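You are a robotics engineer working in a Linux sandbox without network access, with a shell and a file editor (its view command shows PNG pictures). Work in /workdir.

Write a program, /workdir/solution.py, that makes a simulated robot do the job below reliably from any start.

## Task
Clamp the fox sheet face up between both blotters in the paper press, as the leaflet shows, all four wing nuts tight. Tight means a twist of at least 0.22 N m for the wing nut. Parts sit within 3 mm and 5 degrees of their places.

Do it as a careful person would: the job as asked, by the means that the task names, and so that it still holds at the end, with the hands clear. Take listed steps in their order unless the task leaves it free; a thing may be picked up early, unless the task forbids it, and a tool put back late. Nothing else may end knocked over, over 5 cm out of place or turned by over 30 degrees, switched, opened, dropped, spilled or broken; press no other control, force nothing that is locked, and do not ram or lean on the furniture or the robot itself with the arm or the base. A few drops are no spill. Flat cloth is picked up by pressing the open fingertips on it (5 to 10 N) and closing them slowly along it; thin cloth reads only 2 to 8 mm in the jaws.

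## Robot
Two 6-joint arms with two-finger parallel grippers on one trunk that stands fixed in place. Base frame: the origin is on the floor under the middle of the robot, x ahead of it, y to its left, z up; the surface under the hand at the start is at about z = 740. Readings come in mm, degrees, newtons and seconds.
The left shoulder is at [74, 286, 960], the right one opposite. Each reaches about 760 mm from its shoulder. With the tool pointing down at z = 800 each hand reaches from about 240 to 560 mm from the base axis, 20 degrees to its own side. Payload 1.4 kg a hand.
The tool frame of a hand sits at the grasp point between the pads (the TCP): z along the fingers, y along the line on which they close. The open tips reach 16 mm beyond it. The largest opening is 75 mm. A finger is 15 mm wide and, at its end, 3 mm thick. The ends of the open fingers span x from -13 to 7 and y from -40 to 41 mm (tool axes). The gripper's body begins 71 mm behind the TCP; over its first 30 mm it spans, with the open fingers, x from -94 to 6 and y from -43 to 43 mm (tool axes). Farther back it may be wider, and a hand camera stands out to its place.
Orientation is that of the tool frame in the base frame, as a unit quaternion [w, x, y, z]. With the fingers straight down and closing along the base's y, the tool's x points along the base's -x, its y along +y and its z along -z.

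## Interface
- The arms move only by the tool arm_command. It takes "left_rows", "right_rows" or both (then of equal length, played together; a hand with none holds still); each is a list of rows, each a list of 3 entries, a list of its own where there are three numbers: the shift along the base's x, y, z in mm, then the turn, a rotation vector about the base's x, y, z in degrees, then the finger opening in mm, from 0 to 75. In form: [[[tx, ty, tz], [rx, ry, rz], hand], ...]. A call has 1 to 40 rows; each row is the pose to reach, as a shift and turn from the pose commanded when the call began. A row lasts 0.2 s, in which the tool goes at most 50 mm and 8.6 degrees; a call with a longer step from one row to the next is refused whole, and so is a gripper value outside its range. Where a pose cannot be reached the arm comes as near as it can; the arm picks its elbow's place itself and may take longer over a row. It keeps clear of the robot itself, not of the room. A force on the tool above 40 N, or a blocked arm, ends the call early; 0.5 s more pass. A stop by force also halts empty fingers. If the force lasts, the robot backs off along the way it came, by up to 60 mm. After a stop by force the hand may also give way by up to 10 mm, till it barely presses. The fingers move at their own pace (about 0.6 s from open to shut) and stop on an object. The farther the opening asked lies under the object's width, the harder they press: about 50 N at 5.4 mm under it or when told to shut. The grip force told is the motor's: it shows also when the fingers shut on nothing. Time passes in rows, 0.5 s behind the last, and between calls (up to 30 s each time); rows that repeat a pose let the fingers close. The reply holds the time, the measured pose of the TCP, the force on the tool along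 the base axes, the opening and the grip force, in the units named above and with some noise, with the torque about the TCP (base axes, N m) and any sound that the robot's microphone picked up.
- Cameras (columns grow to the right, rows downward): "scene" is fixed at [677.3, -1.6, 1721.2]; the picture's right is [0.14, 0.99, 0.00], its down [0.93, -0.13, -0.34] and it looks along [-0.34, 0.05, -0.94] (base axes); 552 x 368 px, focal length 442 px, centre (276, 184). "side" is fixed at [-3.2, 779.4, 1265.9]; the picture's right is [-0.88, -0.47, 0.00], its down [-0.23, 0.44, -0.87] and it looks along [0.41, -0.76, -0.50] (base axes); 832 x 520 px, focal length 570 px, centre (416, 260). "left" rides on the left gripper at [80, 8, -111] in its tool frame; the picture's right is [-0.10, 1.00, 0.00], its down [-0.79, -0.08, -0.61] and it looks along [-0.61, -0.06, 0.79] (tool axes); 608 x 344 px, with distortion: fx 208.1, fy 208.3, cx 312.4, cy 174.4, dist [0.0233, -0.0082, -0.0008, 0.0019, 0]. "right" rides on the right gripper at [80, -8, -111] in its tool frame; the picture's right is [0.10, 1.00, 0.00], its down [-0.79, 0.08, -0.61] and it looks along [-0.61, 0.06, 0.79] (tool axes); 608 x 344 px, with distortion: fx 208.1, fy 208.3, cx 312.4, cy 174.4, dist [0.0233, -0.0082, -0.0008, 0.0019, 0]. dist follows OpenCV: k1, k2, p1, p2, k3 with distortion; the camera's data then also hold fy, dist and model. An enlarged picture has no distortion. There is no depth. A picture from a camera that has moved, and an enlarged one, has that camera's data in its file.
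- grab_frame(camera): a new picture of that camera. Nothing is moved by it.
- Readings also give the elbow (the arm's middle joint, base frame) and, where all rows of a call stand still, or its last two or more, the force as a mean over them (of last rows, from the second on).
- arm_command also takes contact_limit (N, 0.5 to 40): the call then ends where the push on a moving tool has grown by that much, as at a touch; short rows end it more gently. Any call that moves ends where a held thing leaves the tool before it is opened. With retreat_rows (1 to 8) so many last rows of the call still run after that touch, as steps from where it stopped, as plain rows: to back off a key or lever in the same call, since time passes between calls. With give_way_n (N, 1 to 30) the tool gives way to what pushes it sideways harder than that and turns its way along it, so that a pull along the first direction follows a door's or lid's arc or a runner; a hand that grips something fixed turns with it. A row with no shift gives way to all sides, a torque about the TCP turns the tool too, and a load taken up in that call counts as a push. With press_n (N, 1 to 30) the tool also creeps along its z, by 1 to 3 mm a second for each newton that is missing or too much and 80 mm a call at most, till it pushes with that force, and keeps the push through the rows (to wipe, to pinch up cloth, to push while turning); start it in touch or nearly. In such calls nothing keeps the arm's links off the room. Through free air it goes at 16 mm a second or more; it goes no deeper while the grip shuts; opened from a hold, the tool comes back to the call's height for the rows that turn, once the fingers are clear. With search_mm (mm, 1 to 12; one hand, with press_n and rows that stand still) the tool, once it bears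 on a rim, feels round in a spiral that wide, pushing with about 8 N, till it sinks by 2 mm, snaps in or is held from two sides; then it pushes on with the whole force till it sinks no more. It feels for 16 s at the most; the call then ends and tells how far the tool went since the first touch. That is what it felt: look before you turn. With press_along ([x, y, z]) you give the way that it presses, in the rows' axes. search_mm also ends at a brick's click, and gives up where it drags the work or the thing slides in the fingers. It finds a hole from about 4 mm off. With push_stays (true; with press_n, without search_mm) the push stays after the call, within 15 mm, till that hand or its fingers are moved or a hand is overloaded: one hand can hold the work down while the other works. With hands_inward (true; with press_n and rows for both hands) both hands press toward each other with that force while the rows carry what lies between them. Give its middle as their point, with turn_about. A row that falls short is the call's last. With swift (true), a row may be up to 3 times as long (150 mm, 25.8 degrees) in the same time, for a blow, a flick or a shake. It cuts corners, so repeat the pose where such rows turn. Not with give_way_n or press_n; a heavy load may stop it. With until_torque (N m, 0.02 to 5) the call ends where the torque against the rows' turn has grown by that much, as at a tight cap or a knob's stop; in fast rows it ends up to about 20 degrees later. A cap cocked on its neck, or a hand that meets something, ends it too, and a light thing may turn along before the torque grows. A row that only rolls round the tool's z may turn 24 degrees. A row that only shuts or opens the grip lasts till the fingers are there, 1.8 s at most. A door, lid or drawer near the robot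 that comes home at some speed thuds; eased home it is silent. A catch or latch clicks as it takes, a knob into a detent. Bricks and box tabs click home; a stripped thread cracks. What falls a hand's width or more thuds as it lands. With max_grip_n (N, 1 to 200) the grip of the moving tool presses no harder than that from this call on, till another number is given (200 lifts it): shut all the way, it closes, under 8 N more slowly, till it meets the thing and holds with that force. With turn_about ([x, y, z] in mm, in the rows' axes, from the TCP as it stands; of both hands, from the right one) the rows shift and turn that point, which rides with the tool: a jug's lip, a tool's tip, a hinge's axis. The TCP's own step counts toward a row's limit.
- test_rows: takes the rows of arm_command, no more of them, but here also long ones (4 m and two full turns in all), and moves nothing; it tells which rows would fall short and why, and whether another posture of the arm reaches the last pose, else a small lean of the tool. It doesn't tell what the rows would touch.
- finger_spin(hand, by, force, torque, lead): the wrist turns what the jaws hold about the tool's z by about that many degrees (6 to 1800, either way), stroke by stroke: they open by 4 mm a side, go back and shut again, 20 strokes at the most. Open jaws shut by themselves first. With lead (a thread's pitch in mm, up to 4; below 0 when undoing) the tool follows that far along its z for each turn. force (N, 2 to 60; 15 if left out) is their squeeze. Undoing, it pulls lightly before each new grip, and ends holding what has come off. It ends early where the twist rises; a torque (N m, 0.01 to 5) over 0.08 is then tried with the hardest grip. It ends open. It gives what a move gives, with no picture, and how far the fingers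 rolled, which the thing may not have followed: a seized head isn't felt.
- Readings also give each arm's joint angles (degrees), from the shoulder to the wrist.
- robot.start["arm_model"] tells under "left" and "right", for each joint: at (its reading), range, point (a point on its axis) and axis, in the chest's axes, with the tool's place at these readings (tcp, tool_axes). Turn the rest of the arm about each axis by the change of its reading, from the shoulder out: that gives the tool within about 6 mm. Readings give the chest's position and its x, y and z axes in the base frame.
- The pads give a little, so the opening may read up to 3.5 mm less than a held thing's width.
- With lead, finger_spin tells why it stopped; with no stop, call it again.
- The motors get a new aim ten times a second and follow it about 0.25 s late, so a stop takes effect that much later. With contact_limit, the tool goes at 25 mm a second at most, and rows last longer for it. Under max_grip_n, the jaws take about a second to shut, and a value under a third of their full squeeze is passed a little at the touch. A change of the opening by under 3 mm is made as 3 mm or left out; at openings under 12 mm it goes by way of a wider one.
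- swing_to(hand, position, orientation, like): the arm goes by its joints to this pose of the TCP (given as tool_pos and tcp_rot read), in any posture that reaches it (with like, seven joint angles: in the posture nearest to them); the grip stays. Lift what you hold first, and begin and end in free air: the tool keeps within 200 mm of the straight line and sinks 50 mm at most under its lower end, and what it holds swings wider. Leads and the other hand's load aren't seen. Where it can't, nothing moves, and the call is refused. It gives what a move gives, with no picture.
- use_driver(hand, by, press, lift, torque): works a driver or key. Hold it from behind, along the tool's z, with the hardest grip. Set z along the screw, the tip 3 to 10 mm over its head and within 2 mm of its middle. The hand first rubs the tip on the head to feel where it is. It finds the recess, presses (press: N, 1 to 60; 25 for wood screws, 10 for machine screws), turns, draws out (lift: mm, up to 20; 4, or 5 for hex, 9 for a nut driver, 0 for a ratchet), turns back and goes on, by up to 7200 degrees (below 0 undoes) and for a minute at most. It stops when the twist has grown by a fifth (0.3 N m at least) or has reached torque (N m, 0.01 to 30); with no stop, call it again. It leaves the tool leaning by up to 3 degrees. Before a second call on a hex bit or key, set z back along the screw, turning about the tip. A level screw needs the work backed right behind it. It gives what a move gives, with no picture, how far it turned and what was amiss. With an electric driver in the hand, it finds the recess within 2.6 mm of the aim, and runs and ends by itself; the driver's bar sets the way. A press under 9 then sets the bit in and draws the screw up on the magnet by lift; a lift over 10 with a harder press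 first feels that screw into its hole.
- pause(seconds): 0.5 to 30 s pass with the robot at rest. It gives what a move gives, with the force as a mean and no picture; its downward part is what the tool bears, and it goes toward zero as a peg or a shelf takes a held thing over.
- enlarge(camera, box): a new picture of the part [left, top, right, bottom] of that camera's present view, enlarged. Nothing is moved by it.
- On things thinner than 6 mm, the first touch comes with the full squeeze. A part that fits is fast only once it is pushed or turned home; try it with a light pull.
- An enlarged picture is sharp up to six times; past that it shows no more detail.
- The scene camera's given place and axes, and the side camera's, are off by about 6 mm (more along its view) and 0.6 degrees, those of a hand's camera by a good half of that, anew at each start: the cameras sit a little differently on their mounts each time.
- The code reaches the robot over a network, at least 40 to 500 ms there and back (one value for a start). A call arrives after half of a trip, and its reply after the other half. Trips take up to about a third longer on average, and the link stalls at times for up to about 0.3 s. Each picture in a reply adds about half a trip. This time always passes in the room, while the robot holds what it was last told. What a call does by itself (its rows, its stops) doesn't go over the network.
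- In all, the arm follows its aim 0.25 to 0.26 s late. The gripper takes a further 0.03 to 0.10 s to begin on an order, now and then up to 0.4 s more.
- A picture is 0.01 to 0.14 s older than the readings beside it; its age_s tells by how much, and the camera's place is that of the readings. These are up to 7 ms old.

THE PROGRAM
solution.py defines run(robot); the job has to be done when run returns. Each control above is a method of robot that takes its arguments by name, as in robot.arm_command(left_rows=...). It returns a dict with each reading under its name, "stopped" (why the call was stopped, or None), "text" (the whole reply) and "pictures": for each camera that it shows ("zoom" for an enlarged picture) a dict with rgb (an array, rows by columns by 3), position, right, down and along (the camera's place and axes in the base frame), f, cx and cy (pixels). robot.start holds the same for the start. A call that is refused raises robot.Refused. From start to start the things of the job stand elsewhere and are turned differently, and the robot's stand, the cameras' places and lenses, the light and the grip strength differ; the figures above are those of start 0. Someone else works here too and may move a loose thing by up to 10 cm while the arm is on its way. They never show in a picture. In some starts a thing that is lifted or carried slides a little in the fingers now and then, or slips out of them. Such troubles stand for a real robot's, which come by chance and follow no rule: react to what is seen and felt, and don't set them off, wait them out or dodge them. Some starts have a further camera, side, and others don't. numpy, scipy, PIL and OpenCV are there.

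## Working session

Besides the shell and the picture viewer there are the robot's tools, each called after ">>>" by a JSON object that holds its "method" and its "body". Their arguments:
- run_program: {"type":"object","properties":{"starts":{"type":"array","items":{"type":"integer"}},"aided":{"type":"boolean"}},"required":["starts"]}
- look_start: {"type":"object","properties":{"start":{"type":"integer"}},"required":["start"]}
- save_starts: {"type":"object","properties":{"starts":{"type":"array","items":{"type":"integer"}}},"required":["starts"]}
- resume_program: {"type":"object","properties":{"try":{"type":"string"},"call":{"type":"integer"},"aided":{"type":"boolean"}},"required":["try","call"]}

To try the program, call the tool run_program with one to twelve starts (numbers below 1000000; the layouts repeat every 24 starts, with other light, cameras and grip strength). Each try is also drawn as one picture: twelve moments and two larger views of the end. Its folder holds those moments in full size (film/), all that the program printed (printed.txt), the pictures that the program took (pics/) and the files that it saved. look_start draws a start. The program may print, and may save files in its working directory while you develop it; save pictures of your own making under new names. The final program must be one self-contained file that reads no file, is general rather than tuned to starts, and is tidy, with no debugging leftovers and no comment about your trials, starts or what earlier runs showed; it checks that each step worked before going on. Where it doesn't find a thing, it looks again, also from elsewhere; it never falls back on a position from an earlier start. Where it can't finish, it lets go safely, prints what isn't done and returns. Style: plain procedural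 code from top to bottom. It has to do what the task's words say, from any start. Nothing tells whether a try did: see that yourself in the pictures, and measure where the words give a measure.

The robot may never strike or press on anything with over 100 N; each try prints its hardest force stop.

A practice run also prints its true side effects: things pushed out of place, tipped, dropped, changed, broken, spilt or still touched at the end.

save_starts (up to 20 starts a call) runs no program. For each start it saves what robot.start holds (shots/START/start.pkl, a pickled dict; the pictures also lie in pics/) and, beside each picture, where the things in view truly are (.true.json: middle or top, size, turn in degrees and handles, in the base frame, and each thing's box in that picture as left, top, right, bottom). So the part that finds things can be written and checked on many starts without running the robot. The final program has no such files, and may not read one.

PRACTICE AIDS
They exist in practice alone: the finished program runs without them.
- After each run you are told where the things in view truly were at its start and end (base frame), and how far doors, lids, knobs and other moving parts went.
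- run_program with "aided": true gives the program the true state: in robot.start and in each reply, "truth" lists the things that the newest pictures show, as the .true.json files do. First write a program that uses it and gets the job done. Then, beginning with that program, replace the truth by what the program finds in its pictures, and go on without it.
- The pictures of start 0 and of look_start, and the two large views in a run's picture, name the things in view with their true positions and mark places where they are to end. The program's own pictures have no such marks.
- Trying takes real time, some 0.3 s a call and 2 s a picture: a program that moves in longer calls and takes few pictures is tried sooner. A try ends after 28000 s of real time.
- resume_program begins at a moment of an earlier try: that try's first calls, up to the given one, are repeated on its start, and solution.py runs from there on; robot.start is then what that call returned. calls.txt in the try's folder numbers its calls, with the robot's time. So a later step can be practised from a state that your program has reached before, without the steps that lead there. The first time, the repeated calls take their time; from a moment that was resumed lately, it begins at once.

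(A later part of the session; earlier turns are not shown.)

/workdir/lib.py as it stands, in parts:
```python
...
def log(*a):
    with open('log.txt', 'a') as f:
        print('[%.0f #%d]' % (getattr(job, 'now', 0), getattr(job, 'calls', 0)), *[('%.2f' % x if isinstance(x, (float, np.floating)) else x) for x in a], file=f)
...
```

View /workdir/pics/m.png

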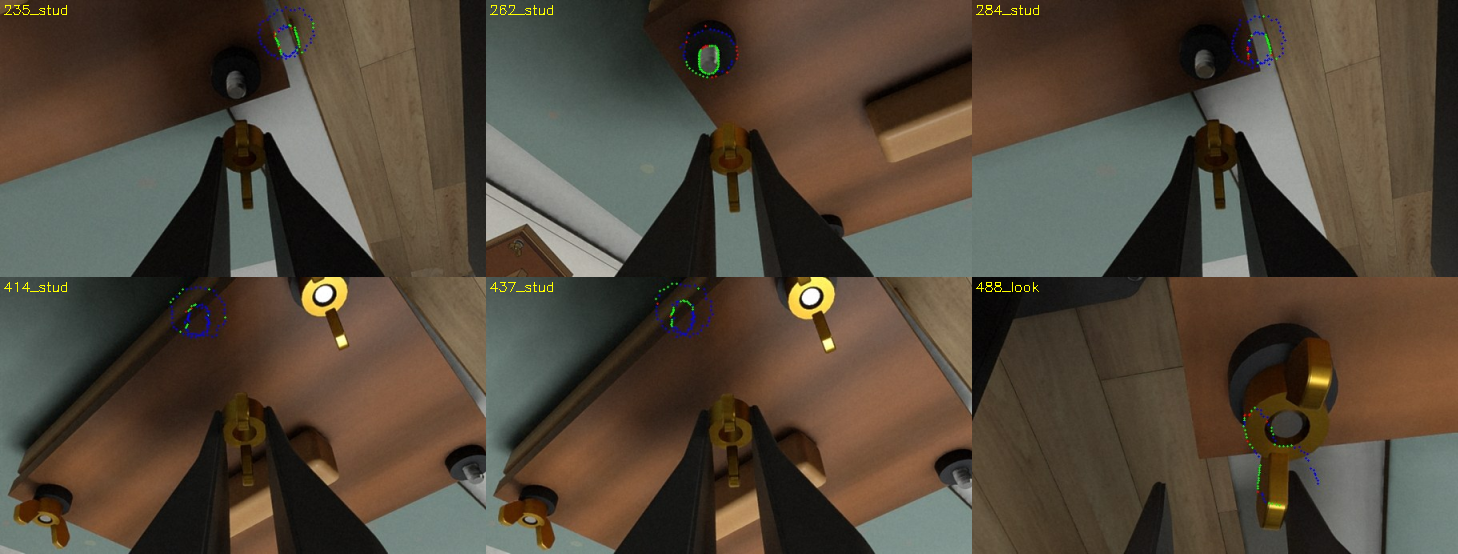

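```bash
cd /workdir && cat src/d_shapes.py; sed -n 1,170p src/c_vis.py
```

```text
# ---------------------------------------------------------------- shapes

def corners(half, z=0.0):
    a, b = half[:2]
    return np.array([[a, b, z], [-a, b, z], [-a, -b, z], [a, -b, z]], float)


def along_sides(points, count, closed=True):
    """Points on the sides of a polygon and the directions of these sides."""
    starts, ends = (points, np.roll(points, -1, 0)) if closed else (points[:-1], points[1:])
    share = ((np.arange(count) + 0.5) / count)[:, None]
    P = starts[:, None] + (ends - starts)[:, None] * share
    return P.reshape(-1, 3), np.repeat(unit(ends - starts), count, 0)


def circle(centre, radius, count):
    angles = np.arange(count) * 2 * np.pi / count
    outward = np.c_[np.cos(angles), np.sin(angles), 0 * angles]
    return centre + radius * outward, np.cross(Z, outward)


def cylinder(radius, low, high):
    return np.vstack([circle(z * Z, radius, 32)[0] for z in (low, high)])


def block(half, low, high):
    return np.vstack([corners(half, low), corners(half, high)])


def picture_plane(eye, P, middle):
    """P as seen from the eye, in mm across the line of sight to the middle; anticlockwise stays so."""
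    back = unit(eye - middle)
    across = unit(np.cross([0.6, 0.8, 0] if abs(back[2]) > 0.7 else Z, back))
    Q = (P - eye) @ np.c_[across, np.cross(back, across), back]
    return Q[:, :2] * np.linalg.norm(eye - middle) / np.maximum(-Q[:, 2:], 1)


def rim_of(points):
    return cv2.convexHull(points.astype("f4"), returnPoints=False)[:, 0]


def uncovered(eye, P, parts, margin):
    """Which of the points lie outside the outlines of the convex parts."""
    free, spots = np.ones(len(P), bool), picture_plane(eye, P, P.mean(0))
    for part in parts:
        rim = picture_plane(eye, part, P.mean(0))
        rim = rim[rim_of(rim)]
        side = unit(np.roll(rim, -1, 0) - rim)
        free &= ((spots[:, None] - rim) * np.c_[side[:, 1], -side[:, 0]]).sum(2).max(1) > margin
    return free


def silhouette(eye, parts, step):
    """Points and directions on the outline of a body made of convex parts."""
    points, directions = [], []
    for i, part in enumerate(parts):
        rim = part[rim_of(picture_plane(eye, part, part.mean(0)))]
        sides = np.roll(rim, -1, 0) - rim
        ends = np.cumsum(np.linalg.norm(sides, axis=1))
        marks = np.arange(step / 2, ends[-1], step)
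        side = np.searchsorted(ends, marks)
        D = unit(sides[side])
        P = rim[side] + sides[side] - D * (ends[side] - marks)[:, None]
        free = uncovered(eye, P, parts[:i] + parts[i + 1:], step / 3)
        points.append(P[free])
        directions.append(D[free])
    return np.vstack(points), np.vstack(directions)


def make_kind(body, likeness, rule, step, marks=()):
    """A kind of part: convex pieces, the look of its outline, and edges marked on its top."""
    points = np.vstack(body)
    return SimpleNamespace(body=body, likeness=likeness, rule=rule, step=step, marks=marks,
                           middle=(points.max(0) + points.min(0)) / 2, half=np.ptp(points, axis=0) / 2)


WING = np.array([[x, y, z] for y in (-1.8, 1.8) for x, z in
                 ((5.9, 2.3), (13.2, 4.4), (19.8, 12.6), (17.3, 20.2), (11.6, 20.2), (6.1, 10.1))])
NUT = make_kind([cylinder(7.9, 0, 10.3), WING, WING * [-1, 1, 1]], brassy, brass_inside, 1.2,
                [circle(10.3 * Z, 4.35, 20) + (dark_inside,)])
WASHER = make_kind([cylinder(11, -4, 4)], darkness, grey_inside, 1.5, [circle(4 * Z, 4.4, 20) + (any_edge,)])
PLATE = make_kind([block(PRESS, 0, PLATE_THICK), block(HANDLE, PLATE_THICK, HANDLE_TOP)], woody, any_edge, 8,
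                  [circle(stud + PLATE_THICK * Z, 5, 12) + (dark_inside,) for stud in STUDS])
BASE = make_kind([block(PRESS, -17, 0)], woody, None, 8, [along_sides(corners(OUTLINE), 30) + (dark_line,)])
RIMMED_BASE = make_kind(BASE.body, woody, any_edge, 8, BASE.marks)
BLOTTER = make_kind([block((83, 62), -1, 1)], bluish, blue_inside, 5)
FOX = make_kind([block((74, 52.5), -0.3, 0.3)], None, any_edge, 5)


def edges_of(kind, eye):
    """The edges (points, directions, rule) that a part shows to an eye given in its own axes."""
    edges = [silhouette(eye, kind.body, kind.step) + (kind.rule,)] if kind.rule else []
    for P, D, rule in kind.marks:
        if unit(eye - P[0])[2] > 0.3:
            free = uncovered(eye, P, kind.body[1:], kind.step / 3)
            edges.append((P[free], D[free], rule))
    return edges


# ---------------------------------------------------------------- fitting shapes to pictures

def outward(view, T, P, D):
    """The pixels of the points P, which run anticlockwise along D as seen, and their outward normals."""
    pixels = project(view, apply(T, P))
    tangent = unit(project(view, apply(T, P + 0.1 * D)) - pixels)
    return pixels, np.c_[-tangent[:, 1], tangent[:, 0]]


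def find_edges(view, T, P, D, rule, span):
    """Seeks edges up to span pixels across the projected points: their places, normals and strengths."""
    pixels, normal = outward(view, T, P, D)
    steps = np.arange(-int(2 * span) - 5, int(2 * span) + 6) / 2
    spots = (pixels[:, None, None] + steps[:, None, None] * normal[:, None, None]
             + np.array([[-1.5], [0], [1.5]]) * (normal[:, ::-1] * [1, -1])[:, None, None])
    profile = sample(view.image, spots).mean(2)
    score, steps = rule(profile[:, :-8], profile[:, 4:-4], profile[:, 8:]), steps[4:-4]
    peaks = score[:, 1:-1] * (score[:, 1:-1] >= np.maximum(score[:, :-2], score[:, 2:]))
    best, each = np.argmax(peaks * (1 - 0.6 * (steps[1:-1] / span) ** 2), 1), np.arange(len(P))
    a, b, c = (score[each, best + i] for i in range(3))
    offset = steps[best + 1] + 0.25 * np.clip((a - c) / (a - 2 * b + c - 1e-9), -1, 1)
    if rule is not dark_line:
        across = profile[each[:, None], best[:, None] + np.arange(11)]
        change = across[:, -1:] - across[:, :1]
        mix = ((across - across[:, :1]) * change).sum(2) / ((change ** 2).sum(2) + 1)
        offset = steps[best + 1] + (5.5 - np.clip(mix, 0, 1).sum(1)) / 2
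    return pixels + offset[:, None] * normal, normal, ramp(peaks[each, best], 0.025, 0.1)


def fit(view, T, shape, spread, spans, prior=None):
    """Moves the pose T until the shape's edges lie on those in the view.

    The shape is a kind of part or a list of edges; spread tells how far the pose may leave
    the prior. Returns the pose and the share of the visible edge points that were found.
    """
    prior, stiffness = T if prior is None else prior, 1 / np.square(spread)
    for span in spans:
        seen, total = [], 0
        for P, D, rule in shape if isinstance(shape, list) else edges_of(shape, apply(inv(T), view.T[:3, 3])):
            total += len(P)
            if len(P):
                shown = in_sight(view, apply(T, P)) & uncovered(view.T[:3, 3], apply(T, P), view.screens, 0.5)
                if shown.any():
                    seen.append((P[shown],) + find_edges(view, T, P[shown], D[shown], rule, span))
        if not seen:
            return T, 0.0
        P, spots, normal, strength = (np.concatenate(column) for column in zip(*seen))

        def misses(U):
            return ((project(view, apply(U, P)) - spots) * normal).sum(1)

        for step in range(6):
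            miss = misses(T)
            J = np.array([misses(twisted(T, 0.01 * e)) - miss for e in np.eye(6)]).T / 0.01
            scale = max(0.8, 0.7 * span * 0.6 ** step)
            weight = strength / (1 + (miss / scale) ** 2) ** 2 / max(1, scale) ** 2
            T = twisted(T, -np.linalg.solve(J.T @ (J * weight[:, None]) + np.diag(stiffness),
                                            J.T @ (weight * miss) + between(prior, T) * stiffness))
    slack = max(1.5, 0.25 * pixels_per_mm(view, T))
    job.last_fit = view, spots, strength, strength * (np.abs(misses(T)) < slack)  # DEV
    return T, float(np.sum(strength * (np.abs(misses(T)) < slack)) / max(len(P), 0.4 * total))


def pixels_per_mm(view, T):
    return view.f / max(50, apply(inv(view.T), T[:3, 3])[2])


def best_overlaps(view, kind, guesses, reach):
    """The guesses, each moved level by up to reach mm to where it covers the most likeness; best first."""
    scale = pixels_per_mm(view, guesses[0])
    step = max(1.0, reach * scale / 15)
    shifts = np.stack(np.meshgrid(*[np.arange(-15, 16) * step] * 2), -1).reshape(-1, 1, 2)
    likeness = cv2.GaussianBlur(kind.likeness(view.image).astype("f4"), (0, 0), 0.6 * step)
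    depth, rated = max(1.3 * step, kind.step * scale * 0.7), []
    for T in guesses:
        pixels, normal = outward(view, T, *silhouette(apply(inv(T), view.T[:3, 3]), kind.body, 2 * kind.step))
        inner, outer = (sample(likeness, pixels + side * depth * normal + shifts) for side in (-1, 1))
        score = np.clip(inner - outer, -0.4, 0.4).mean(1)
        spot = project(view, T[:3, 3]) + shifts[score.argmax(), 0]
        rated.append((score.max(), pose(T[:3, :3], back_project(view, spot, T[2, 3]))))
    return [T for score, T in sorted(rated, key=lambda r: -r[0])]


def best_fit(view, kind, guesses, reach, spread, enough=0.85):
    """The best of the fits that begin at the guesses and seek edges up to reach mm away."""
    first = max(4, min(22, reach * pixels_per_mm(view, guesses[0])))
    spans = [first, 0.6 * first + 1, 0.3 * first + 1.5, 3, 2]
    best = (guesses[0], -1.0)
    for T in guesses:
        best = max(best, fit(view, T, kind, spread, spans), key=lambda result: result[1])
        if best[1] > enough:
            break
    fit(view, best[0], kind, spread, [2])  # DEV
    return best


def locate(view, kind, guesses, reach, spread, tries=3):
    """The pose of a part that lies within reach mm of one of the guesses, and how well it fits."""
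    return best_fit(view, kind, best_overlaps(view, kind, guesses, reach)[:tries], 1 + reach / 6, spread)


def nudged(T):
    return [T @ flat(x, y, 0) for x, y in ((0, 0), (4, 0), (-4, 0), (0, 4), (0, -4))]


def swivelled(T, angles):
    return [pose(rot(Z, a) @ T[:3, :3], T[:3, 3]) for a in angles]


# ---------------------------------------------------------------- pictures

def camera_pose(picture):
    axes = np.c_[picture["right"], picture["down"], picture["along"]]
    return pose(Rotation.from_matrix(axes).as_matrix(), picture["position"])


def make_view(picture, T):
    return SimpleNamespace(image=picture["rgb"].astype("f4"), T=T, f=picture["f"],
                           centre=np.array([picture["cx"], picture["cy"]]), screens=[])


def project(view, P):
    Q = (np.asarray(P, float) - view.T[:3, 3]) @ view.T[:3, :3]
    return Q[..., :2] / np.maximum(Q[..., 2:], 1) * view.f + view.centre


def back_project(view, pixels, z):
    """Where the rays through the pixels meet the level z."""
    xy = (np.asarray(pixels, float) - view.centre) / view.f
    rays = np.concatenate([xy, np.ones_like(xy[..., :1])], -1) @ view.T[:3, :3].T
    return view.T[:3, 3] + rays * (z - view.T[2, 3]) / rays[..., 2:]


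def sample(image, pixels):
    grid = (pixels.reshape(len(pixels), -1, 2) - 0.5).astype("f4")
    values = cv2.remap(image, grid, None, cv2.INTER_LINEAR, borderMode=cv2.BORDER_REPLICATE)
    return values.reshape(pixels.shape[:-1] + image.shape[2:])


def enlarged(camera, T, points, pad):
    """An enlarged picture, from a camera at pose T, that holds the points and pad mm round them."""
    whole = make_view(job.robot.start["pictures"][camera], T)
    size = np.array(whole.image.shape[1::-1], float)
    points = np.reshape(points, (-1, 3))
    pixels = project(whole, points)
    border = pad * whole.f / max(60, apply(inv(T), points)[:, 2].mean())
    low, high = np.clip(pixels.min(0) - border, 0, size), np.clip(pixels.max(0) + border, 0, size)
    half = size / 2 * np.clip(((high - low) / size).max(), 1 / 6, 0.97)
    middle = np.clip((low + high) / 2, half, size - half)
    box = [int(round(v)) for v in np.r_[middle - half, middle + half]]
    return make_view(job.robot.enlarge(camera=camera, box=box)["pictures"]["zoom"], T)


def finger_bodies(arm):
    rim = np.array([[7, 0, 17], [-6, 0, 17], [7, 4, 17], [-6, 4, 17], [7, 17, -30], [7, 0, -30],
                    [-48, 0, -30], [-48, 8, -30]]) + arm.gap / 2 * Y
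    return [apply(tool_pose(arm), rim * [1, side, 1]) for side in (1, -1)]


def arm_bodies(arm, q):
    """Convex bodies round the gripper, its camera and the forearm."""
    T, joints = true_pose(arm, q), chain(arm, q + arm.errors[:6])[0] + arm.errors[12:15]
    return [apply(T, block((52, 45), -200, -30) - 45 * X), apply(T, block((55, 20), -142, -100) + 55 * X),
            (joints[2:5, None] + 36 * np.vstack([np.eye(3), -np.eye(3)])).reshape(-1, 3)]


def scene_view(points, pad):
    view = enlarged("scene", job.scene_pose, points, pad)
    for arm in job.arms:
        view.screens += finger_bodies(arm) + arm_bodies(arm, arm.q)
    return view


def hand_view(arm, points, pad):
    view = enlarged(arm.name, tool_pose(arm) @ camera_mount(arm), points, pad)
    view.screens = finger_bodies(arm)
    return view


def in_sight(view, P, border=3):
    pixels = project(view, P)
    return ((pixels > border) & (pixels < np.array(view.image.shape[1::-1]) - border)).all(-1)


# ---------------------------------------------------------------- colours

def tints(colour):
    """Logarithms of red over green, blue over green, and green."""
    logs = np.log(colour + 4)
    return logs[..., 0] - logs[..., 1], logs[..., 2] - logs[..., 1], logs[..., 1]


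def woody(colour):
    red, blue, _ = tints(colour)
    return ramp(red - blue, 0.10, 0.22) * ramp(red, 0.0, 0.06)


def brassy(colour):
    red, blue, _ = tints(colour)
    return ramp(-blue, 0.12, 0.35) * ramp(-blue - 1.5 * red, -0.05, 0.12)


def bluish(colour):
    red, blue, _ = tints(colour)
    return ramp(blue - red, 0.2, 0.32) * ramp(blue, 0.04, 0.1)


def steely(colour):
    return ramp(colour[..., 2] / (colour[..., 0] + 10), 0.6, 0.85) * ramp(colour[..., 2], 40, 90)


def greenness(colour):
    red, blue, _ = tints(colour)
    return -red - blue / 2


def darkness(colour):
    return (5.5 - tints(colour)[2]) * (1 - woody(colour) / 4)


def contrast(a, b):
    return np.abs(a - b).sum(-1) / (a + b + 20).sum(-1)


# An edge rule rates the colours just inside, on and just outside a supposed edge.

def dark_line(inside, on, outside):
    sides = np.minimum(inside[..., 1], outside[..., 1])
    return np.clip((sides - on[..., 1]) / (sides + 10), 0, 1) * np.maximum(woody(inside), woody(outside))


def any_edge(inside, on, outside):
    return contrast(inside, outside)


def dark_inside(inside, on, outside):
    return np.maximum((outside - inside).sum(-1), 0) / (inside + outside + 20).sum(-1)


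def grey_inside(inside, on, outside):
    less_green = (greenness(outside) - greenness(inside) - 0.04) * ramp(outside[..., 1], 15, 40) * (1 - woody(inside))
    return np.maximum(dark_inside(inside, on, outside), less_green / 2)


def green_inside(inside, on, outside):
    return contrast(inside, outside) * ramp(greenness(inside) - greenness(outside), 0, 0.08) * (1 - woody(outside))


def bluer(a, b):
    (red, blue, _), (other_red, other_blue, _) = tints(a), tints(b)
    return ramp(blue - red - other_blue + other_red, 0.05, 0.18) * ramp(blue - red, 0, 0.12)


def blue_inside(inside, on, outside):
    return contrast(inside, outside) * np.maximum(bluish(inside), bluer(inside, outside))


def blue_outside(inside, on, outside):
    return contrast(inside, outside) * bluer(outside, inside)


def shaded_outside(inside, on, outside):
    (red, blue, green), (other_red, other_blue, other_green) = tints(inside), tints(outside)
    step = green - np.minimum(other_green, tints(on)[2])
    return step * (1 - ramp(np.abs(blue - red - other_blue + other_red), 0.08, 0.16))


def wood_inside(inside, on, outside):
    return contrast(inside, outside) * woody(inside)


def wood_outside(inside, on, outside):
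    return contrast(inside, outside) * woody(outside)


def brass_inside(inside, on, outside):
    return contrast(inside, outside) * np.maximum(brassy(inside) - 0.7 * brassy(outside), 0)
```

```bash
cd /workdir && grep -E "WASHER|MOVE|TROUBLE|TOW" runs/060_start85/log.txt | cut -c1-150 | head -30; awk -F'[][ ]' '$2>530 && $2<645' runs/060_start85/log.txt | grep -v -E "trim|regain|small|census" | cut -c1-170 | head -60
```

```text
[408 #323] WASHER left [468.88 224.79 752.11] 80 11 2 -43.41
[445 #346] WASHER left [300.32  50.06 752.05] 200 11 1 -23.55
[477 #370] WASHER left [279.53 423.49 752.25] 20 22 0 -14.67
[493 #389] TROUBLE put_washers Trouble('the fingers did not get down beside the part')
[504 #412] WASHER left [278.81 424.12 749.78] 0 22 0 -14.69
[525 #431] TROUBLE put_washers Trouble('the fingers did not get down beside the part')
[537 #454] WASHER left [278.83 424.1  749.85] 60 22 0 -14.69
[643 #542] TROUBLE put_washers Trouble('a washer or a nut does not go on its stud')
[665 #573] WASHER left [375.7  289.67 752.2 ] 80 22 0 -34.69
[773 #661] TROUBLE put_washers Trouble('a washer or a nut does not go on its stud')
[796 #693] WASHER left [376.01 291.77 752.27] 300 22 0 -14.69
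[884 #760] TROUBLE put_washers Trouble('a washer or a nut does not go on its stud')
[906 #791] WASHER left [378.11 289.45 752.13] 280 22 0 -34.69
[1003 #871] TROUBLE put_washers Trouble('a washer or a nut does not go on its stud')
[1023 #900] WASHER left [379.89 289.34 752.11] 280 22 0 -14.69
[1130 #987] TROUBLE put_washers Trouble('a washer or a nut does not go on its stud')
[1150 #1016] WASHER left [379.32 292.19 752.24] 60 22 0 -34.69
[1257 #1106] TROUBLE put_washers Trouble('a washer or a nut does not go on its stud')
[1279 #1136] WASHER left [376.26 290.7  752.16] 260 22 0 -14.69
[1320 #1173] TOW left 1 [-70.  60.   0.] [-71.15  58.53   0.     0.     0.    -0.87] 12.00
[1355 #1192] MOVE left [268.6  494.34 749.49] 32.35 (0, -25) 8 [379.03 311.03 768.92]
[1381 #1211] WASHER left [378.6  311.79 752.93] 160 11 3 -29.24
[1606 #1334] MOVE right [333.66 -96.54 755.9 ] 90.44 (0, -25) 44 [357.49 -73.08 769.54]
[1815 #1431] MOVE right [ 345.73 -125.12  755.9 ] 88.17 (180, 41) -28 [362.64 -83.79 770.87]
[1840 #1448] TROUBLE put_nuts Trouble('the fingers did not close on the part as they should')
[1855 #1467] MOVE right [ 341.87 -172.24  747.9 ] 0.32 (75, 9, 0) 9 [ 362.03 -248.98  765.77]
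[1885 #1485] MOVE right [ 320.2  -187.64  747.9 ] 0.27 (0, 5) 5 [382.64  -9.19 765.5 ]
[2116 #1586] MOVE right [ 362.57 -250.26  748.3 ] 1.03 (0, 5) 5 [382.86  -9.14 765.6 ]
[537 #442] 141_plate [454.  94. 762.] 0.78
[537 #443] 143_seated [-0.96  0.64  0.    0.    0.   -0.  ] 0.06
[537 #446] 147_seated [-0.55  0.79 -0.   -0.    0.    0.  ] 0.13
[537 #454] WASHER left [278.83 424.1  749.85] 60 22 0 -14.69
[547 #457] 154_look [4.58 6.93 4.82 4.18 0.74 5.49] 0.92
[552 #463] 155_look [ 1.52 -0.34  1.36 -0.15  0.09 -3.08] 0.97
[553 #464] down [-1.41 -0.04  0.32  0.2   0.44 -0.  ] [-2.8 -0.8 11.5]
[554 #465] gap 19.20 22
[561 #470] 156_hold [ 2.82 -0.15 14.14] 0.98 [ 1.9  -0.28 15.75] 1.00 0.69 0.98
[561 #470] 157_stud [-3.1   0.48  0.05] 0.97
[564 #473] 158_hold [ 2.87 -0.18 14.14] 0.99 [ 2.58 -0.22 14.63] 0.99 0.50 0.99
[564 #473] 159_stud [ 0.53 -0.12 -0.23] 0.99
[564 #473] lined [-0.79  0.52] 6.94
[567 #477] 160_hold [ 2.89 -0.14 14.14] 0.97 [ 2.58 -0.18 14.65] 0.97 0.51 0.97
[567 #477] 161_stud [-0.17  0.18 -0.24] 0.98
[567 #477] lined [0.59 0.05] 6.12
[570 #478] touch [ 0.26  0.08 -2.45] [-2.   0.9  3.9]
[579 #487] 162_hold [ 2.89 -0.16 14.14] 0.99 [ 2.71 -0.18 14.45] 0.99 0.27 0.99
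[579 #487] 163_stud [ 0.68  0.3  -0.17] 0.95
[579 #487] lined [-0.7  -0.23] 5.57
[581 #490] 164_hold [ 2.89 -0.15 14.14] 0.99 [ 2.72 -0.18 14.44] 0.99 0.09 0.99
[581 #490] 165_stud [-0.06  0.08 -0.16] 0.97
[581 #490] lined [-0.47 -0.32] 5.41
[584 #491] touch [-1.34 -0.37 -2.41] [-1.5  0.1  2.9]
[596 #503] 166_hold [ 2.9  -0.15 14.14] 0.95 [ 2.9  -0.15 14.15] 0.95 -0.17 0.95
[596 #503] 167_stud [ 0.14 -0.41 -0.14] 0.95
[596 #503] lined [0.05 0.26] 4.26
[598 #505] 168_hold [ 2.87 -0.15 14.14] 0.98 [ 2.88 -0.15 14.14] 0.98 0.07 0.98
[598 #505] 169_stud [-0.23  0.18 -0.13] 1.00
[598 #505] lined [ 1.66 -0.19] 3.82
[600 #506] touch [ 0.89 -0.1  -2.18] [-1.4  1.9  2.1]
[607 #512] 170_hold [ 2.89 -0.14 14.14] 0.95 [ 2.99 -0.13 13.97] 0.95 -0.23 0.95
[607 #512] 171_stud [ 0.4  -0.12 -0.07] 0.96
[607 #512] lined [-1.63  0.62] 4.20
[609 #513] touch [-2.    0.66 -2.  ] [-2.3  1.   2.8]
[622 #525] 172_hold [ 2.84 -0.13 14.14] 0.96 [ 3.19 -0.1  13.54] 0.96 -0.76 0.96
[622 #525] 173_stud [-0.04  0.08 -0.13] 0.93
[622 #525] lined [-0.69  1.63] 3.55
[626 #530] 174_hold [ 2.85 -0.12 14.14] 0.95 [ 3.24 -0.08 13.48] 0.95 -0.59 0.95
[626 #530] 175_stud [ 0.02 -0.26 -0.  ] 0.96
[626 #530] lined [0.07 1.39] 3.72
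[629 #531] touch [-0.2   1.46 -1.91] [-0.6  0.9  3.4]
[637 #539] 176_hold [ 2.88 -0.13 14.14] 0.99 [ 3.29 -0.1  13.38] 0.99 -0.99 0.99
[637 #539] 177_stud [-0.12 -0.2  -0.07] 0.99
[637 #539] lined [ 0.22 -0.84] 4.94
[640 #540] touch [-0.65 -0.62 -2.1 ] [-2.2  0.   2.7]
[643 #542] TROUBLE put_washers Trouble('a washer or a nut does not go on its stud')
[643 #542] snapshot trouble542
```

```bash
cd /workdir && cat > t46.py <<'EOF'
import re,glob,sys,numpy as np
def nums(s): return [float(x) for x in re.findall(r'-?\d+\.?\d*(?:e-?\d+)?',s)]
first={'W':[], 'N':[]}
for f in sorted(sum([glob.glob('runs/%s_*/log.txt'%r) for r in sys.argv[1:]],[])):
    cur=None;seqs=[]
    for l in open(f):
        b=l.split('] ',1)[1] if '] ' in l else l
        if b.startswith(('WASHER ','NUT ')):
            w=b.split(); cur=dict(k=b[0],arm=w[1],lean=(w[-3] if b[0]=='W' else 11),seat=(w[-2] if b[0]=='W' else w[-1]),t=[],dz=0,end='',time=l.split()[0]); seqs.append(cur)
        elif cur and re.match(r'\d+_stud',b): cur['dz']+=nums(b.split('_stud')[1])[2]
        elif cur and b.startswith('touch [') and len(nums(b))==6: cur['t'].append((nums(b)[2],nums(b)[5]))
        elif cur and b.startswith('TROUBLE'): cur['end']=b[28:60]; cur=None
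        elif cur and (re.match(r'\d+_(seated|nut|washer)',b) or b.startswith(('MOVE','TOW'))): cur=None
    for s in seqs:
        if s['t']: first[s['k']].append(len(s['t']))
        if len(s['t'])>1: print(f[5:-8],s['time'],s['k'],s['arm'],s['lean'],s['seat'],'dz %.1f'%s['dz'],[t[0] for t in s['t']],s['end'])
    for s in seqs:
        if len(s['t'])==1: first.setdefault(s['k']+'z',[]).append(s['t'][0][0])
for k in 'WN': print(k,np.bincount(first[k]),np.percentile(first[k+'z'],[0,5,25,50,75,95,100]))
EOF
python3 t46.py 060 051 047 046
```

```text
046_start55 [447 W left 11 1 dz 0.5 [-1.16, -9.52] 
046_start55 [910 N right 11 2 dz 1.0 [3.3, -2.2] 
046_start56 [902 W left 11 2 dz -0.1 [-1.73, -6.64] 
046_start56 [1043 W left 11 0 dz 0.7 [1.34, -10.0] 
046_start56 [1184 W left 11 0 dz -0.0 [0.5, 0.43, 1.09, 1.4, 4.08] 'a stud is not where it was seen
046_start59 [502 W left 11 2 dz 1.4 [0.99, 0.82, 0.67, -7.32] 
046_start59 [690 W left 11 0 dz -0.6 [-1.14, -0.9, -1.0, -0.76, -0.39, -0.74] 'a washer or a nut does not go o
046_start59 [841 W left 11 0 dz -1.7 [-0.0, 0.35, 0.4, 0.19, 0.25, 0.41] 'a washer or a nut does not go o
046_start59 [1000 W left 0 3 dz -0.7 [-0.67, -0.32, -0.6, -0.38, -0.27, -0.88] 
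046_start59 [1202 W left 11 0 dz 0.0 [-1.59, -1.63, -1.46, -1.67, -1.65, -1.59] 'a washer or a nut does not go o
046_start59 [1348 W left 22 0 dz -0.7 [-0.08, -0.11, -0.91] 
046_start59 [1876 N left 11 1 dz 0.9 [0.8, -2.06, -2.95, -3.18, -3.02, -2.69] washer or a nut does not go on i
046_start59 [2377 N left 11 1 dz 0.7 [0.18, 0.35] e part is no longer in the hand 
046_start59 [2776 N left 11 1 dz -0.5 [-0.52, -2.22, -1.25, -2.28, -0.12, -1.44] washer or a nut does not go on i
046_start59 [3014 N left 11 1 dz -0.3 [-0.44, -0.25, -2.08, -1.7, -1.48, -3.06] washer or a nut does not go on i
046_start61 [456 W right 11 2 dz -0.3 [-2.14, -8.79] 
046_start63 [620 N right 11 2 dz -0.1 [-0.67, -1.23] 
046_start64 [478 W left 11 0 dz 0.1 [-0.85, -7.77] 
046_start64 [574 N right 11 2 dz 0.2 [0.91, -1.05] 
047_start51 [1353 W left 11 1 dz -0.5 [-1.93, -1.77, -8.23] 
047_start51 [1912 N left 11 1 dz 0.5 [-5.55, -5.43, -5.81, -5.55, -6.03, -6.15] washer or a nut does not go on i
047_start58 [1653 W left 0 0 dz -0.0 [-0.66, -0.04, -11.1] 
047_start58 [2119 N left 11 2 dz -0.1 [-7.71, -7.4, -7.26, -7.75, -7.43, -7.31] washer or a nut does not go on i
047_start58 [2796 N left 11 2 dz 0.1 [-7.42, -8.27] stud is not where it was seen')

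047_start58 [2959 N left 11 1 dz 0.3 [-9.06, -11.13, -10.01] stud is not where it was seen')

047_start68 [542 W left 22 0 dz -1.5 [-2.27, -2.29, -7.29] 
047_start69 [1335 W left 11 1 dz 0.2 [-1.1, -7.74] 
051_start74 [460 W left 22 0 dz 1.6 [3.21, 6.8, 2.79, 0.88, 0.01, -0.16] 'a washer or a nut does not go o
051_start74 [661 W left 22 0 dz -0.2 [3.43, 4.85, 4.02] 'a stud is not where it was seen
051_start74 [740 W left 22 0 dz -0.4 [3.0, 5.01, 5.27, 5.42, 4.68, 5.69] 'a washer or a nut does not go o
051_start74 [962 W left 22 0 dz -0.4 [4.43, 3.38, 4.51, 4.11, 4.81, 5.53] 'a washer or a nut does not go o
051_start75 [485 W left 11 0 dz 0.2 [-0.98, -1.05, -7.09] 
051_start75 [540 W left 22 3 dz 0.3 [-0.95, -5.21] 
051_start76 [669 W left 22 0 dz -1.5 [-1.93, -1.16, -5.14] 
051_start76 [1311 N left 11 1 dz -0.4 [-1.3, -3.63] 
051_start78 [387 W right 11 2 dz -0.5 [-1.39, -1.23, -8.27] 
051_start79 [566 W left 11 0 dz 0.4 [-1.75, -8.95] 
051_start79 [669 N left 11 0 dz 0.2 [-3.46, -3.49] 
051_start80 [900 N left 11 0 dz 0.4 [-1.34, -4.02] 
051_start80 [1205 N left 11 1 dz -0.3 [-3.24, -3.05] 
051_start81 [355 W left 11 1 dz -0.7 [-0.43, -0.41, -8.21] 
051_start82 [1656 W left 11 1 dz 1.4 [2.21, 1.56, 1.42, -8.84] 
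051_start83 [380 W left 11 2 dz 1.2 [1.35, 1.3, 0.96, -5.66] 
051_start83 [632 W right 22 3 dz -0.8 [-1.43, -0.93, -6.84] 
051_start83 [712 W left 11 0 dz -0.1 [-2.14, -7.32] 
060_start84 [533 W left 11 0 dz -0.6 [-3.03, -2.42, -6.19] 
060_start84 [702 W left 22 3 dz -1.5 [-2.09, -1.63, -7.28] 
060_start85 [537 W left 22 0 dz -1.3 [-2.45, -2.41, -2.18, -2.0, -1.91, -2.1] 'a washer or a nut does not go o
060_start85 [665 W left 22 0 dz -2.3 [-2.93, -2.64, -2.09, -1.54, -1.59, -1.38] 'a washer or a nut does not go o
060_start85 [796 W left 22 0 dz -1.4 [-2.33, -2.09, -1.98, -2.02, -1.68, -1.2] 'a washer or a nut does not go o
060_start85 [906 W left 22 0 dz -2.3 [-2.74, -2.43, -1.76, -2.02, -1.32, -1.15] 'a washer or a nut does not go o
060_start85 [1023 W left 22 0 dz -1.9 [-2.63, -1.98, -1.93, -1.99, -1.71, -1.33] 'a washer or a nut does not go o
060_start85 [1150 W left 22 0 dz -2.3 [-2.74, -1.96, -1.92, -1.88, -0.92, -0.95] 'a washer or a nut does not go o
060_start86 [638 W left 11 0 dz 0.5 [-2.97, -6.82] 
060_start87 [714 N right 11 2 dz -0.2 [-0.5, -0.39, -0.29, -0.67] 
060_start89 [508 W left 11 0 dz 0.5 [-1.7, -9.19] 
060_start90 [436 W left 11 1 dz -0.7 [-0.25, 0.21, -7.89] 
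060_start90 [479 W left 22 0 dz -1.8 [-2.59, -2.4, -2.09, -1.78, -5.53] 
060_start91 [442 W left 22 0 dz -1.8 [-2.5, -1.82, -7.58] 
060_start94 [383 W left 0 0 dz 0.2 [-2.1, -10.49] 
060_start94 [455 W left 11 3 dz 0.0 [-1.67, -1.83, -5.49] 
W [  0 129  12  15   3   2  13] [-11.23   -9.84   -8.9    -8.19   -7.29   -5.302  -1.47 ]
N [  0 145   9   1   1   0   5] [-10.43   -4.602  -3.61   -3.     -2.32   -1.058   1.59 ]
```

```bash
cd /workdir && awk -F'[][ ]' '$2>=477 && $2<=526' runs/060_start85/log.txt | grep -v -E "trim|regain|census|seated|_plate" | cut -c1-150; echo; awk -F'[][ ]' '$2>=500 && $2<=780' runs/060_start94/log.txt | grep -v -E "trim|regain|census|seated|_plate|snapshot|_hold|_stud|lined" | cut -c1-150 | head -90
```

```text
[477 #370] WASHER left [279.53 423.49 752.25] 20 22 0 -14.67
[482 #373] 124_look [ 3.33  5.45  2.19  2.99 -0.61  1.99] 0.98
[483 #374]    >> arm_command left hand out of reach, approached as far as the arm can: row 2 (row 2: the arm would meet the robot's body; short by 15.
[485 #376]    >> arm_command left hand out of reach, approached as far as the arm can: row 1 (row 1: the arm would meet the robot's body; short by 15.
[486 #378]    >> arm_command left hand out of reach, approached as far as the arm can: row 1 (row 1: the arm would meet the robot's body; short by 18.
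[488 #380]    >> arm_command left hand out of reach, approached as far as the arm can: row 1 (row 1: the arm would meet the robot's body; short by 17.
[488 #381] REGAIN refused it found no way there; nothing moved
[489 #383] REGAIN refused it found no way there; nothing moved
[490 #385] REGAIN refused it found no way there; nothing moved
[491 #386] settle gave up [  1.81   6.04 -11.39   0.04  -0.18   0.99]
[491 #387] 125_look [0.84 0.37 1.02 0.01 0.12 3.84] 0.95
[492 #388]    >> arm_command left hand out of reach, approached as far as the arm can: row 3 (row 3: the arm would meet the robot's body; short by 6.0
[493 #389] bear 22.65 [-0.2  0.4 -0.3]
[493 #389] down [-3.66 -6.27 22.65 -0.2   0.24 -2.94] [-0.2  0.4 -0.3]
[493 #389] TROUBLE put_washers Trouble('the fingers did not get down beside the part')
[493 #389] snapshot trouble389
[495 #391] REGAIN refused it found no way there; nothing moved
[504 #406] 133_small [272. 494.] 1.51 [269.4  495.28 749.42] 30.92 0.93
[504 #407] 134_small [282. 420.] 0.81 [278.81 424.12 749.78] 1.38 0.99
[504 #409] 135_small [ 340. -134.] 0.65 [ 345.69 -125.19  755.94] 87.72 0.93
[504 #410] 136_small [332. -86.] 0.60 [333.69 -96.55 755.91] 90.43 0.97
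[504 #411] 137_small [ 318. -252.] 0.56 [ 320.28 -249.44  748.08] 0.90 1.00
[504 #412] 138_small [ 320. -192.] 0.53 [ 320.27 -187.68  748.  ] 0.33 1.00
[504 #412] WASHER left [278.81 424.12 749.78] 0 22 0 -14.69
[515 #415] 139_look [ 4.59  4.53  4.57  2.46 -0.06  4.47] 1.00
[516 #416]    >> arm_command left hand out of reach, approached as far as the arm can: row 1 (row 1: the arm would meet the robot's body; short by 8.0
[517 #418]    >> arm_command left hand out of reach, approached as far as the arm can: row 1 (row 1: the arm would meet the robot's body; short by 12.
[519 #420]    >> arm_command left hand out of reach, approached as far as the arm can: row 1 (row 1: the arm would meet the robot's body; short by 12.
[519 #421] REGAIN refused it found no way there; nothing moved
[520 #422]    >> arm_command left hand out of reach, approached as far as the arm can: row 1 (row 1: the arm would meet the robot's body; short by 11.
[520 #423] REGAIN refused it found no way there; nothing moved
[521 #425] REGAIN refused it found no way there; nothing moved
[522 #427] REGAIN refused it found no way there; nothing moved
[523 #428] settle gave up [  7.46   0.87 -16.99   0.29  -0.33   3.45]
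[523 #429] 140_look [-0.33  0.31  0.65  0.04  0.47  0.67] 1.00
[524 #430]    >> arm_command left hand out of reach, approached as far as the arm can: row 5 (row 5: the arm would meet the robot's body; short by 7.0
[525 #431] bear 28.56 [ 0.8 -0.4  0.4]
[525 #431] down [-10.63   0.17  28.56  -0.26   0.76  -5.3 ] [ 0.8 -0.4  0.4]
[525 #431] TROUBLE put_washers Trouble('the fingers did not get down beside the part')
[525 #431] snapshot trouble431

[511 #425] touch [ 0.1  -0.51 -5.49] [ 0.1 -0.7  0.3]
[515 #429] MOVE left [270.88 388.35 749.42] 38.17 (180, 11) -28 [408.02 352.22 766.99]
[519 #432] 147_look [ 0.37  3.67  0.49  1.43  1.57 -2.76] 0.78
[522 #436] 148_look [-0.21  0.07  0.13  0.84  0.83  0.3 ] 0.81
[524 #437]    >> arm_command left hand out of reach, approached as far as the arm can: row 3 (row 3: the arm would meet the robot's body; short by 6.0
[524 #438] bear 12.67 [ 0.3 -0.5  0.2]
[524 #438] down [ 0.02  0.31 12.67 -0.06  0.23 -1.02] [ 0.3 -0.5  0.2]
[524 #438] TROUBLE put_washers Trouble('the fingers did not get down beside the part')
[537 #456] 155_small [272. 388.] 1.36 [270.73 388.34 749.41] 37.47 0.91
[537 #458] 156_small [332. -38.] 0.62 [334.18 -27.71 755.74] 88.62 0.92
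[537 #459] 157_small [ 324. -180.] 0.59 [ 328.71 -189.16  755.82] 90.82 0.89
[537 #460] 158_small [322. -74.] 0.56 [323.31 -71.32 747.97] 1.04 0.99
[537 #461] 159_small [ 322. -136.] 0.54 [ 323.37 -133.42  747.97] 1.22 0.98
[537 #461] MOVE left [270.73 388.34 749.41] 37.47 (180, 23) -13 [410.54 345.76 768.75]
[546 #464] 160_look [ 1.    3.5   0.6   3.63 -4.95  0.05] 0.85
[547 #465]    >> arm_command left hand out of reach, approached as far as the arm can: row 1 (row 1: the arm would meet the robot's body; short by 14.
[549 #467]    >> arm_command left hand out of reach, approached as far as the arm can: row 1 (row 1: the arm would meet the robot's body; short by 14.
[550 #469]    >> arm_command left hand out of reach, approached as far as the arm can: row 1 (row 1: the arm would meet the robot's body; short by 15.
[550 #470] REGAIN refused it found no way there; nothing moved
[551 #472] REGAIN refused it found no way there; nothing moved
[552 #474] REGAIN refused it found no way there; nothing moved
[553 #476] REGAIN refused it found no way there; nothing moved
[554 #477] settle gave up [ 0.91  1.73 -9.57  0.17 -0.66  3.36]
[554 #478] 161_look [ 0.3   0.44  0.3  -1.61 -2.13  3.08] 0.80
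[555 #479]    >> arm_command left hand out of reach, approached as far as the arm can: row 3 (row 3: the arm would meet the robot's body; short by 5.0
[556 #480] bear 32.31 [-0.8 -0.9  0.2]
[556 #480] down [-4.13 -2.95 32.31 -0.21  1.47 -6.13] [-0.8 -0.9  0.2]
[556 #480] TROUBLE put_washers Trouble('the fingers did not get down beside the part')
[558 #482] REGAIN refused it found no way there; nothing moved
[568 #497] 168_small [272. 388.] 1.37 [270.74 388.35 749.42] 37.39 0.92
[568 #499] 169_small [332. -38.] 0.62 [334.16 -27.74 755.72] 88.68 0.91
[568 #500] 170_small [ 324. -180.] 0.60 [ 328.71 -189.14  755.83] 90.77 0.90
[568 #501] 171_small [322. -74.] 0.55 [323.24 -71.31 747.94] 0.82 0.99
[568 #502] 172_small [ 322. -136.] 0.55 [ 323.35 -133.42  747.98] 0.99 0.98
[568 #502] MOVE left [270.74 388.35 749.42] 37.39 (180, 29) -7 [409.63 345.64 769.12]
[577 #504]    >> arm_command left hand out of reach, approached as far as the arm can: row 12 (row 12: the arm would meet the robot's body; short by 1
[577 #505] 173_look [ 16.77 -20.12   2.58   1.58  44.86  -5.3 ] 0.16
[577 #505] TROUBLE put_washers Trouble('a part is not where it was seen')
[578 #507] REGAIN refused it found no way there; nothing moved
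[588 #522] 180_small [272. 388.] 1.37 [270.72 388.34 749.38] 37.50 0.92
[588 #524] 181_small [332. -38.] 0.62 [334.13 -27.69 755.77] 88.68 0.92
[588 #525] 182_small [ 324. -180.] 0.59 [ 328.72 -189.15  755.84] 90.94 0.90
[588 #526] 183_small [320. -74.] 0.56 [323.28 -71.32 747.98] 1.08 0.98
[588 #527] 184_small [ 322. -136.] 0.54 [ 323.36 -133.43  747.97] 1.15 0.98
[588 #527] MOVE left [270.72 388.34 749.38] 37.50 (180, 17) -19 [411.35 345.86 768.22]
[597 #530] 185_look [-0.1   3.86  0.84  0.77  1.79  2.21] 0.78
[598 #531]    >> arm_command left hand out of reach, approached as far as the arm can: row 2 (row 2: the arm would meet the robot's body; short by 3.0
[604 #538] settle gave up [ 1.11 -1.18  0.19 -0.11  0.   -0.53]
[604 #539] 186_look [ 0.95  0.08  0.05  0.49 -5.56  3.34] 0.83
[605 #540]    >> arm_command left hand out of reach, approached as far as the arm can: row 1 (row 1: the arm would meet the robot's body; short by 3.0
[606 #541] bear 23.17 [-0.9 -0.6 -0.4]
[606 #541] down [-1.77  1.37 23.17  0.11 -0.01 -2.84] [-0.9 -0.6 -0.4]
[606 #541] TROUBLE put_washers Trouble('the fingers did not get down beside the part')
[607 #543] REGAIN refused it found no way there; nothing moved
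[618 #559] 193_small [272. 388.] 1.37 [270.73 388.35 749.39] 37.39 0.90
[618 #561] 194_small [332. -38.] 0.62 [334.16 -27.72 755.75] 88.68 0.92
[618 #562] 195_small [ 324. -180.] 0.59 [ 328.75 -189.11  755.87] 90.54 0.90
[618 #563] 196_small [322. -74.] 0.56 [323.22 -71.31 747.94] 0.79 0.97
[618 #564] 197_small [ 322. -136.] 0.54 [ 323.36 -133.44  747.95] 1.21 0.98
[618 #564] MOVE left [270.73 388.35 749.39] 37.39 (180, 17) -19 [411.34 345.86 768.19]
[626 #567] 198_look [ 0.37  3.72  0.9   2.33 -1.37  2.79] 0.80
[627 #568]    >> arm_command left hand out of reach, approached as far as the arm can: row 1 (row 1: the arm would meet the robot's body; short by 3.0
[630 #573] 199_look [ 0.19  0.29  0.14  0.95  0.67 -3.38] 0.86
[632 #574]    >> arm_command left hand out of reach, approached as far as the arm can: row 2 (row 2: the arm would meet the robot's body; short by 6.0
[633 #575]    >> arm_command left hand out of reach, approached as far as the arm can: row 1 (row 1: the arm would meet the robot's body; short by 3.0
[633 #575] bear 25.11 [-0.5  0.   0.3]
[633 #575] down [ 1.41 -0.55 25.11 -0.13 -0.8   2.2 ] [-0.5  0.   0.3]
[633 #575] TROUBLE put_washers Trouble('the fingers did not get down beside the part')
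[645 #593] 206_small [272. 388.] 1.37 [270.75 388.35 749.44] 37.48 0.92
[645 #595] 207_small [332. -38.] 0.62 [334.2  -27.72 755.75] 88.62 0.93
[645 #596] 208_small [ 324. -180.] 0.59 [ 328.7  -189.15  755.82] 90.73 0.91
[645 #597] 209_small [322. -74.] 0.56 [323.25 -71.3  747.98] 0.71 0.97
[645 #598] 210_small [ 322. -136.] 0.54 [ 323.36 -133.42  747.98] 1.12 0.99
[645 #598] MOVE left [270.75 388.35 749.44] 37.48 (90, 9, 0) 9 [404.17 343.09 774.15]
[656 #601] 211_look [-0.25  2.36  0.35  0.15  0.66  0.15] 0.84
[662 #608] settle gave up [-1.12 -0.43  0.03 -0.08  0.46 -0.17]
[662 #609] 212_look [-0.03  0.11  0.28 -5.58  0.15  7.56] 0.81
[665 #610] down [-3.44 -0.87 -0.04 -0.15  0.61  0.18] [-1.9 -0.9 10.7]
[666 #611] gap 7.50 22
[666 #611] TROUBLE put_washers Trouble('the fingers did not close on the part as they should')
[680 #628] 219_small [270. 390.] 1.20 [267.52 390.82 749.38] 54.19 0.79
[680 #630] 220_small [332. -38.] 0.62 [334.1  -27.78 755.68] 88.59 0.92
[680 #631] 221_small [ 324. -180.] 0.59 [ 328.71 -189.14  755.83] 90.62 0.91
[680 #632] 222_small [322. -74.] 0.56 [323.28 -71.35 747.96] 0.96 0.99
[680 #633] 223_small [ 322. -136.] 0.54 [ 323.39 -133.43  747.97] 1.38 0.99
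[680 #633] MOVE left [267.52 390.82 749.38] 54.19 (180, 17) -28 [408.24 352.75 768.87]
[689 #636] 224_look [-0.3   3.52  3.19  1.25 66.4  -5.39] 0.52
[689 #636] WASHER left [267.22 394.34 752.56] 80 11 2 -29.77
[694 #639] 225_look [  0.5    0.57  -1.9    1.39 -48.98   0.66] 0.28
[694 #639] TROUBLE put_washers Trouble('a part is not where it was seen')
```

```bash
cd /workdir && grep -c "meet the robot" runs/060_*/log.txt runs/051_*/log.txt runs/047_*/log.txt | grep -v ":0"; grep -h -o "row [0-9]*: [^;]*;" runs/060_*/log.txt runs/051_*/log.txt runs/047_*/log.txt | sed 's/row [0-9]*: //' | sort | uniq -c; grep -h "meet the robot" runs/060_start94/log.txt | head -2 | cut -c1-450; ls t*.py | tr '\n' ' '; grep -l "TRUNK\|trunk" t*.py exp*.py
```

```text
runs/060_start85/log.txt:10
runs/060_start91/log.txt:2
runs/060_start94/log.txt:12
     24 the arm would meet the robot's body;
[524 #437]    >> arm_command left hand out of reach, approached as far as the arm can: row 3 (row 3: the arm would meet the robot's body; short by 6.0 mm and 0.0 degrees)
[547 #465]    >> arm_command left hand out of reach, approached as far as the arm can: row 1 (row 1: the arm would meet the robot's body; short by 14.0 mm and 4.0 degrees)
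t1.py t10.py t11.py t12.py t13.py t14.py t15.py t16.py t17.py t18.py t19.py t2.py t20.py t21.py t22.py t23.py t24.py t25.py t26.py t27.py t28.py t29.py t3.py t30.py t31.py t32.py t33.py t34.py t35.py t36.py t37.py t38.py t39.py t4.py t40.py t41.py t42.py t43.py t44.py t45.py t46.py t5.py t6.py t7.py t8.py t9.py t_cand.py tab.py t23.py
t30.py
t31.py
```

```bash
cd /workdir && ls runs/060_start94/ runs/060_start94/film | head -40; sed -n '430,440p' runs/060_start94/calls.txt | cut -c1-250; cat off.py
```

```text
runs/060_start94/:
calls.txt
dbg
film
film.png
log.txt
moves.pkl
pics
printed.txt
solution.py
state_cal.pkl
state_down1.pkl
state_down2.pkl
state_down3.pkl
state_down4.pkl
state_laid0.pkl
state_laid1.pkl
state_laid2.pkl
state_plate.pkl
state_sheets.pkl
state_tight.pkl
state_trouble1032.pkl
state_trouble438.pkl
state_trouble480.pkl
state_trouble505.pkl
state_trouble541.pkl
state_trouble575.pkl
state_trouble611.pkl
state_trouble639.pkl
state_trouble663.pkl
state_washers.pkl

runs/060_start94/film:
00_0s.png
01_102s.png
02_246s.png
03_617s.png
04_896s.png
05_1310s.png
06_1617s.png
430 516.8 s swing_to
431 519.3 s arm_command
432 519.4 s enlarge
433 520.6 s arm_command
434 521.4 s arm_command
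435 522.2 s arm_command
436 522.2 s enlarge
437 523.7 s arm_command
438 524.5 s arm_command
439 526.0 s pause
440 526.8 s swing_to
# offline job state from the saved truth
from lib import *
import json,glob,lib
class FR:
    Refused=Exception
def things(s):
    d={}
    for f in glob.glob(f'shots/{s}/pics/*.true.json'):
        t=json.load(open(f));th=t if isinstance(t,list) else t.get('things',t)
        for x in th: d[(x['name'],tuple(x['centre']))]=x
    return list(d.values())
def setup(s):
    job.truth=None;job.surveyed=True;job.home=None;job.setbacks=0;job.chance=np.random.default_rng(0)
    r=FR();r.start=pickle.load(open(f'shots/{s}/start.pkl','rb'));job.robot=r
    job.arms=[make_arm('left'),make_arm('right')];note(r.start)
    for a in job.arms: a.q=np.array([85*a.side,-5,5,-20,0,0.]);a.command=forward(a,a.q)
    job.scene_pose=camera_pose(r.start['pictures']['scene'])
    th=things(s);g=lambda n:[x for x in th if x['name']==n]
    h=dict(centre=np.add(g('fox sheet')[0]['centre'],[0,-49,0]),yaw=-90);job.board=flat(h['centre'][0]-45,h['centre'][1]+260,748,0)
    b=g('press base')[0];job.base=flat(*b['centre'][:2],BASE_Z,b['yaw']+90)
    job.base=job.base@flat(0,0,0,0 if b['size'][0]<b['size'][1] else 90)
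    p=g('press plate')[0];job.plate=new_part(PLATE,flat(*p['centre'][:2],748,p['yaw']+(90 if p['size'][0]<p['size'][1] else 0)))
    job.rack=flat(*h['centre'][:2],748,h['yaw']+90)
    job.sheets=[new_part(k,slot_pose(job.rack,i),'racked') for i,(k,_,_) in enumerate(SLOTS)]
    job.washers=[]
    for w in g('spacer washer'):
        c=np.array(w['centre']);T=flat(*c)
        if w.get('tilt',0)>10:
            l=apply(inv(job.board),c);ax=int(np.argmax(np.abs(l[:2])-BOARD));dn=job.board[:3,ax]*np.sign(l[ax])
            T=pose(rot(np.cross(Z,dn),w['tilt']),c)
        job.washers.append(new_part(WASHER,T))
    job.nuts=[]
    for n in g('wing nut'):
        c=n['centre']
        job.nuts.append(new_part(NUT,flat(c[0],c[1],748+8,n['yaw'])@pose(rot(X,-90),-10*Y) if n.get('tilt',0)>45 else flat(c[0],c[1],748,n['yaw'])))
lib.log=lambda *a:print(*[('%.1f'%x if isinstance(x,(float,np.floating)) else x) for x in a])
def after_sheets():
    for i,sh in enumerate(job.sheets): sh.T=sheet_places(i)[0];sh.state='laid'
```

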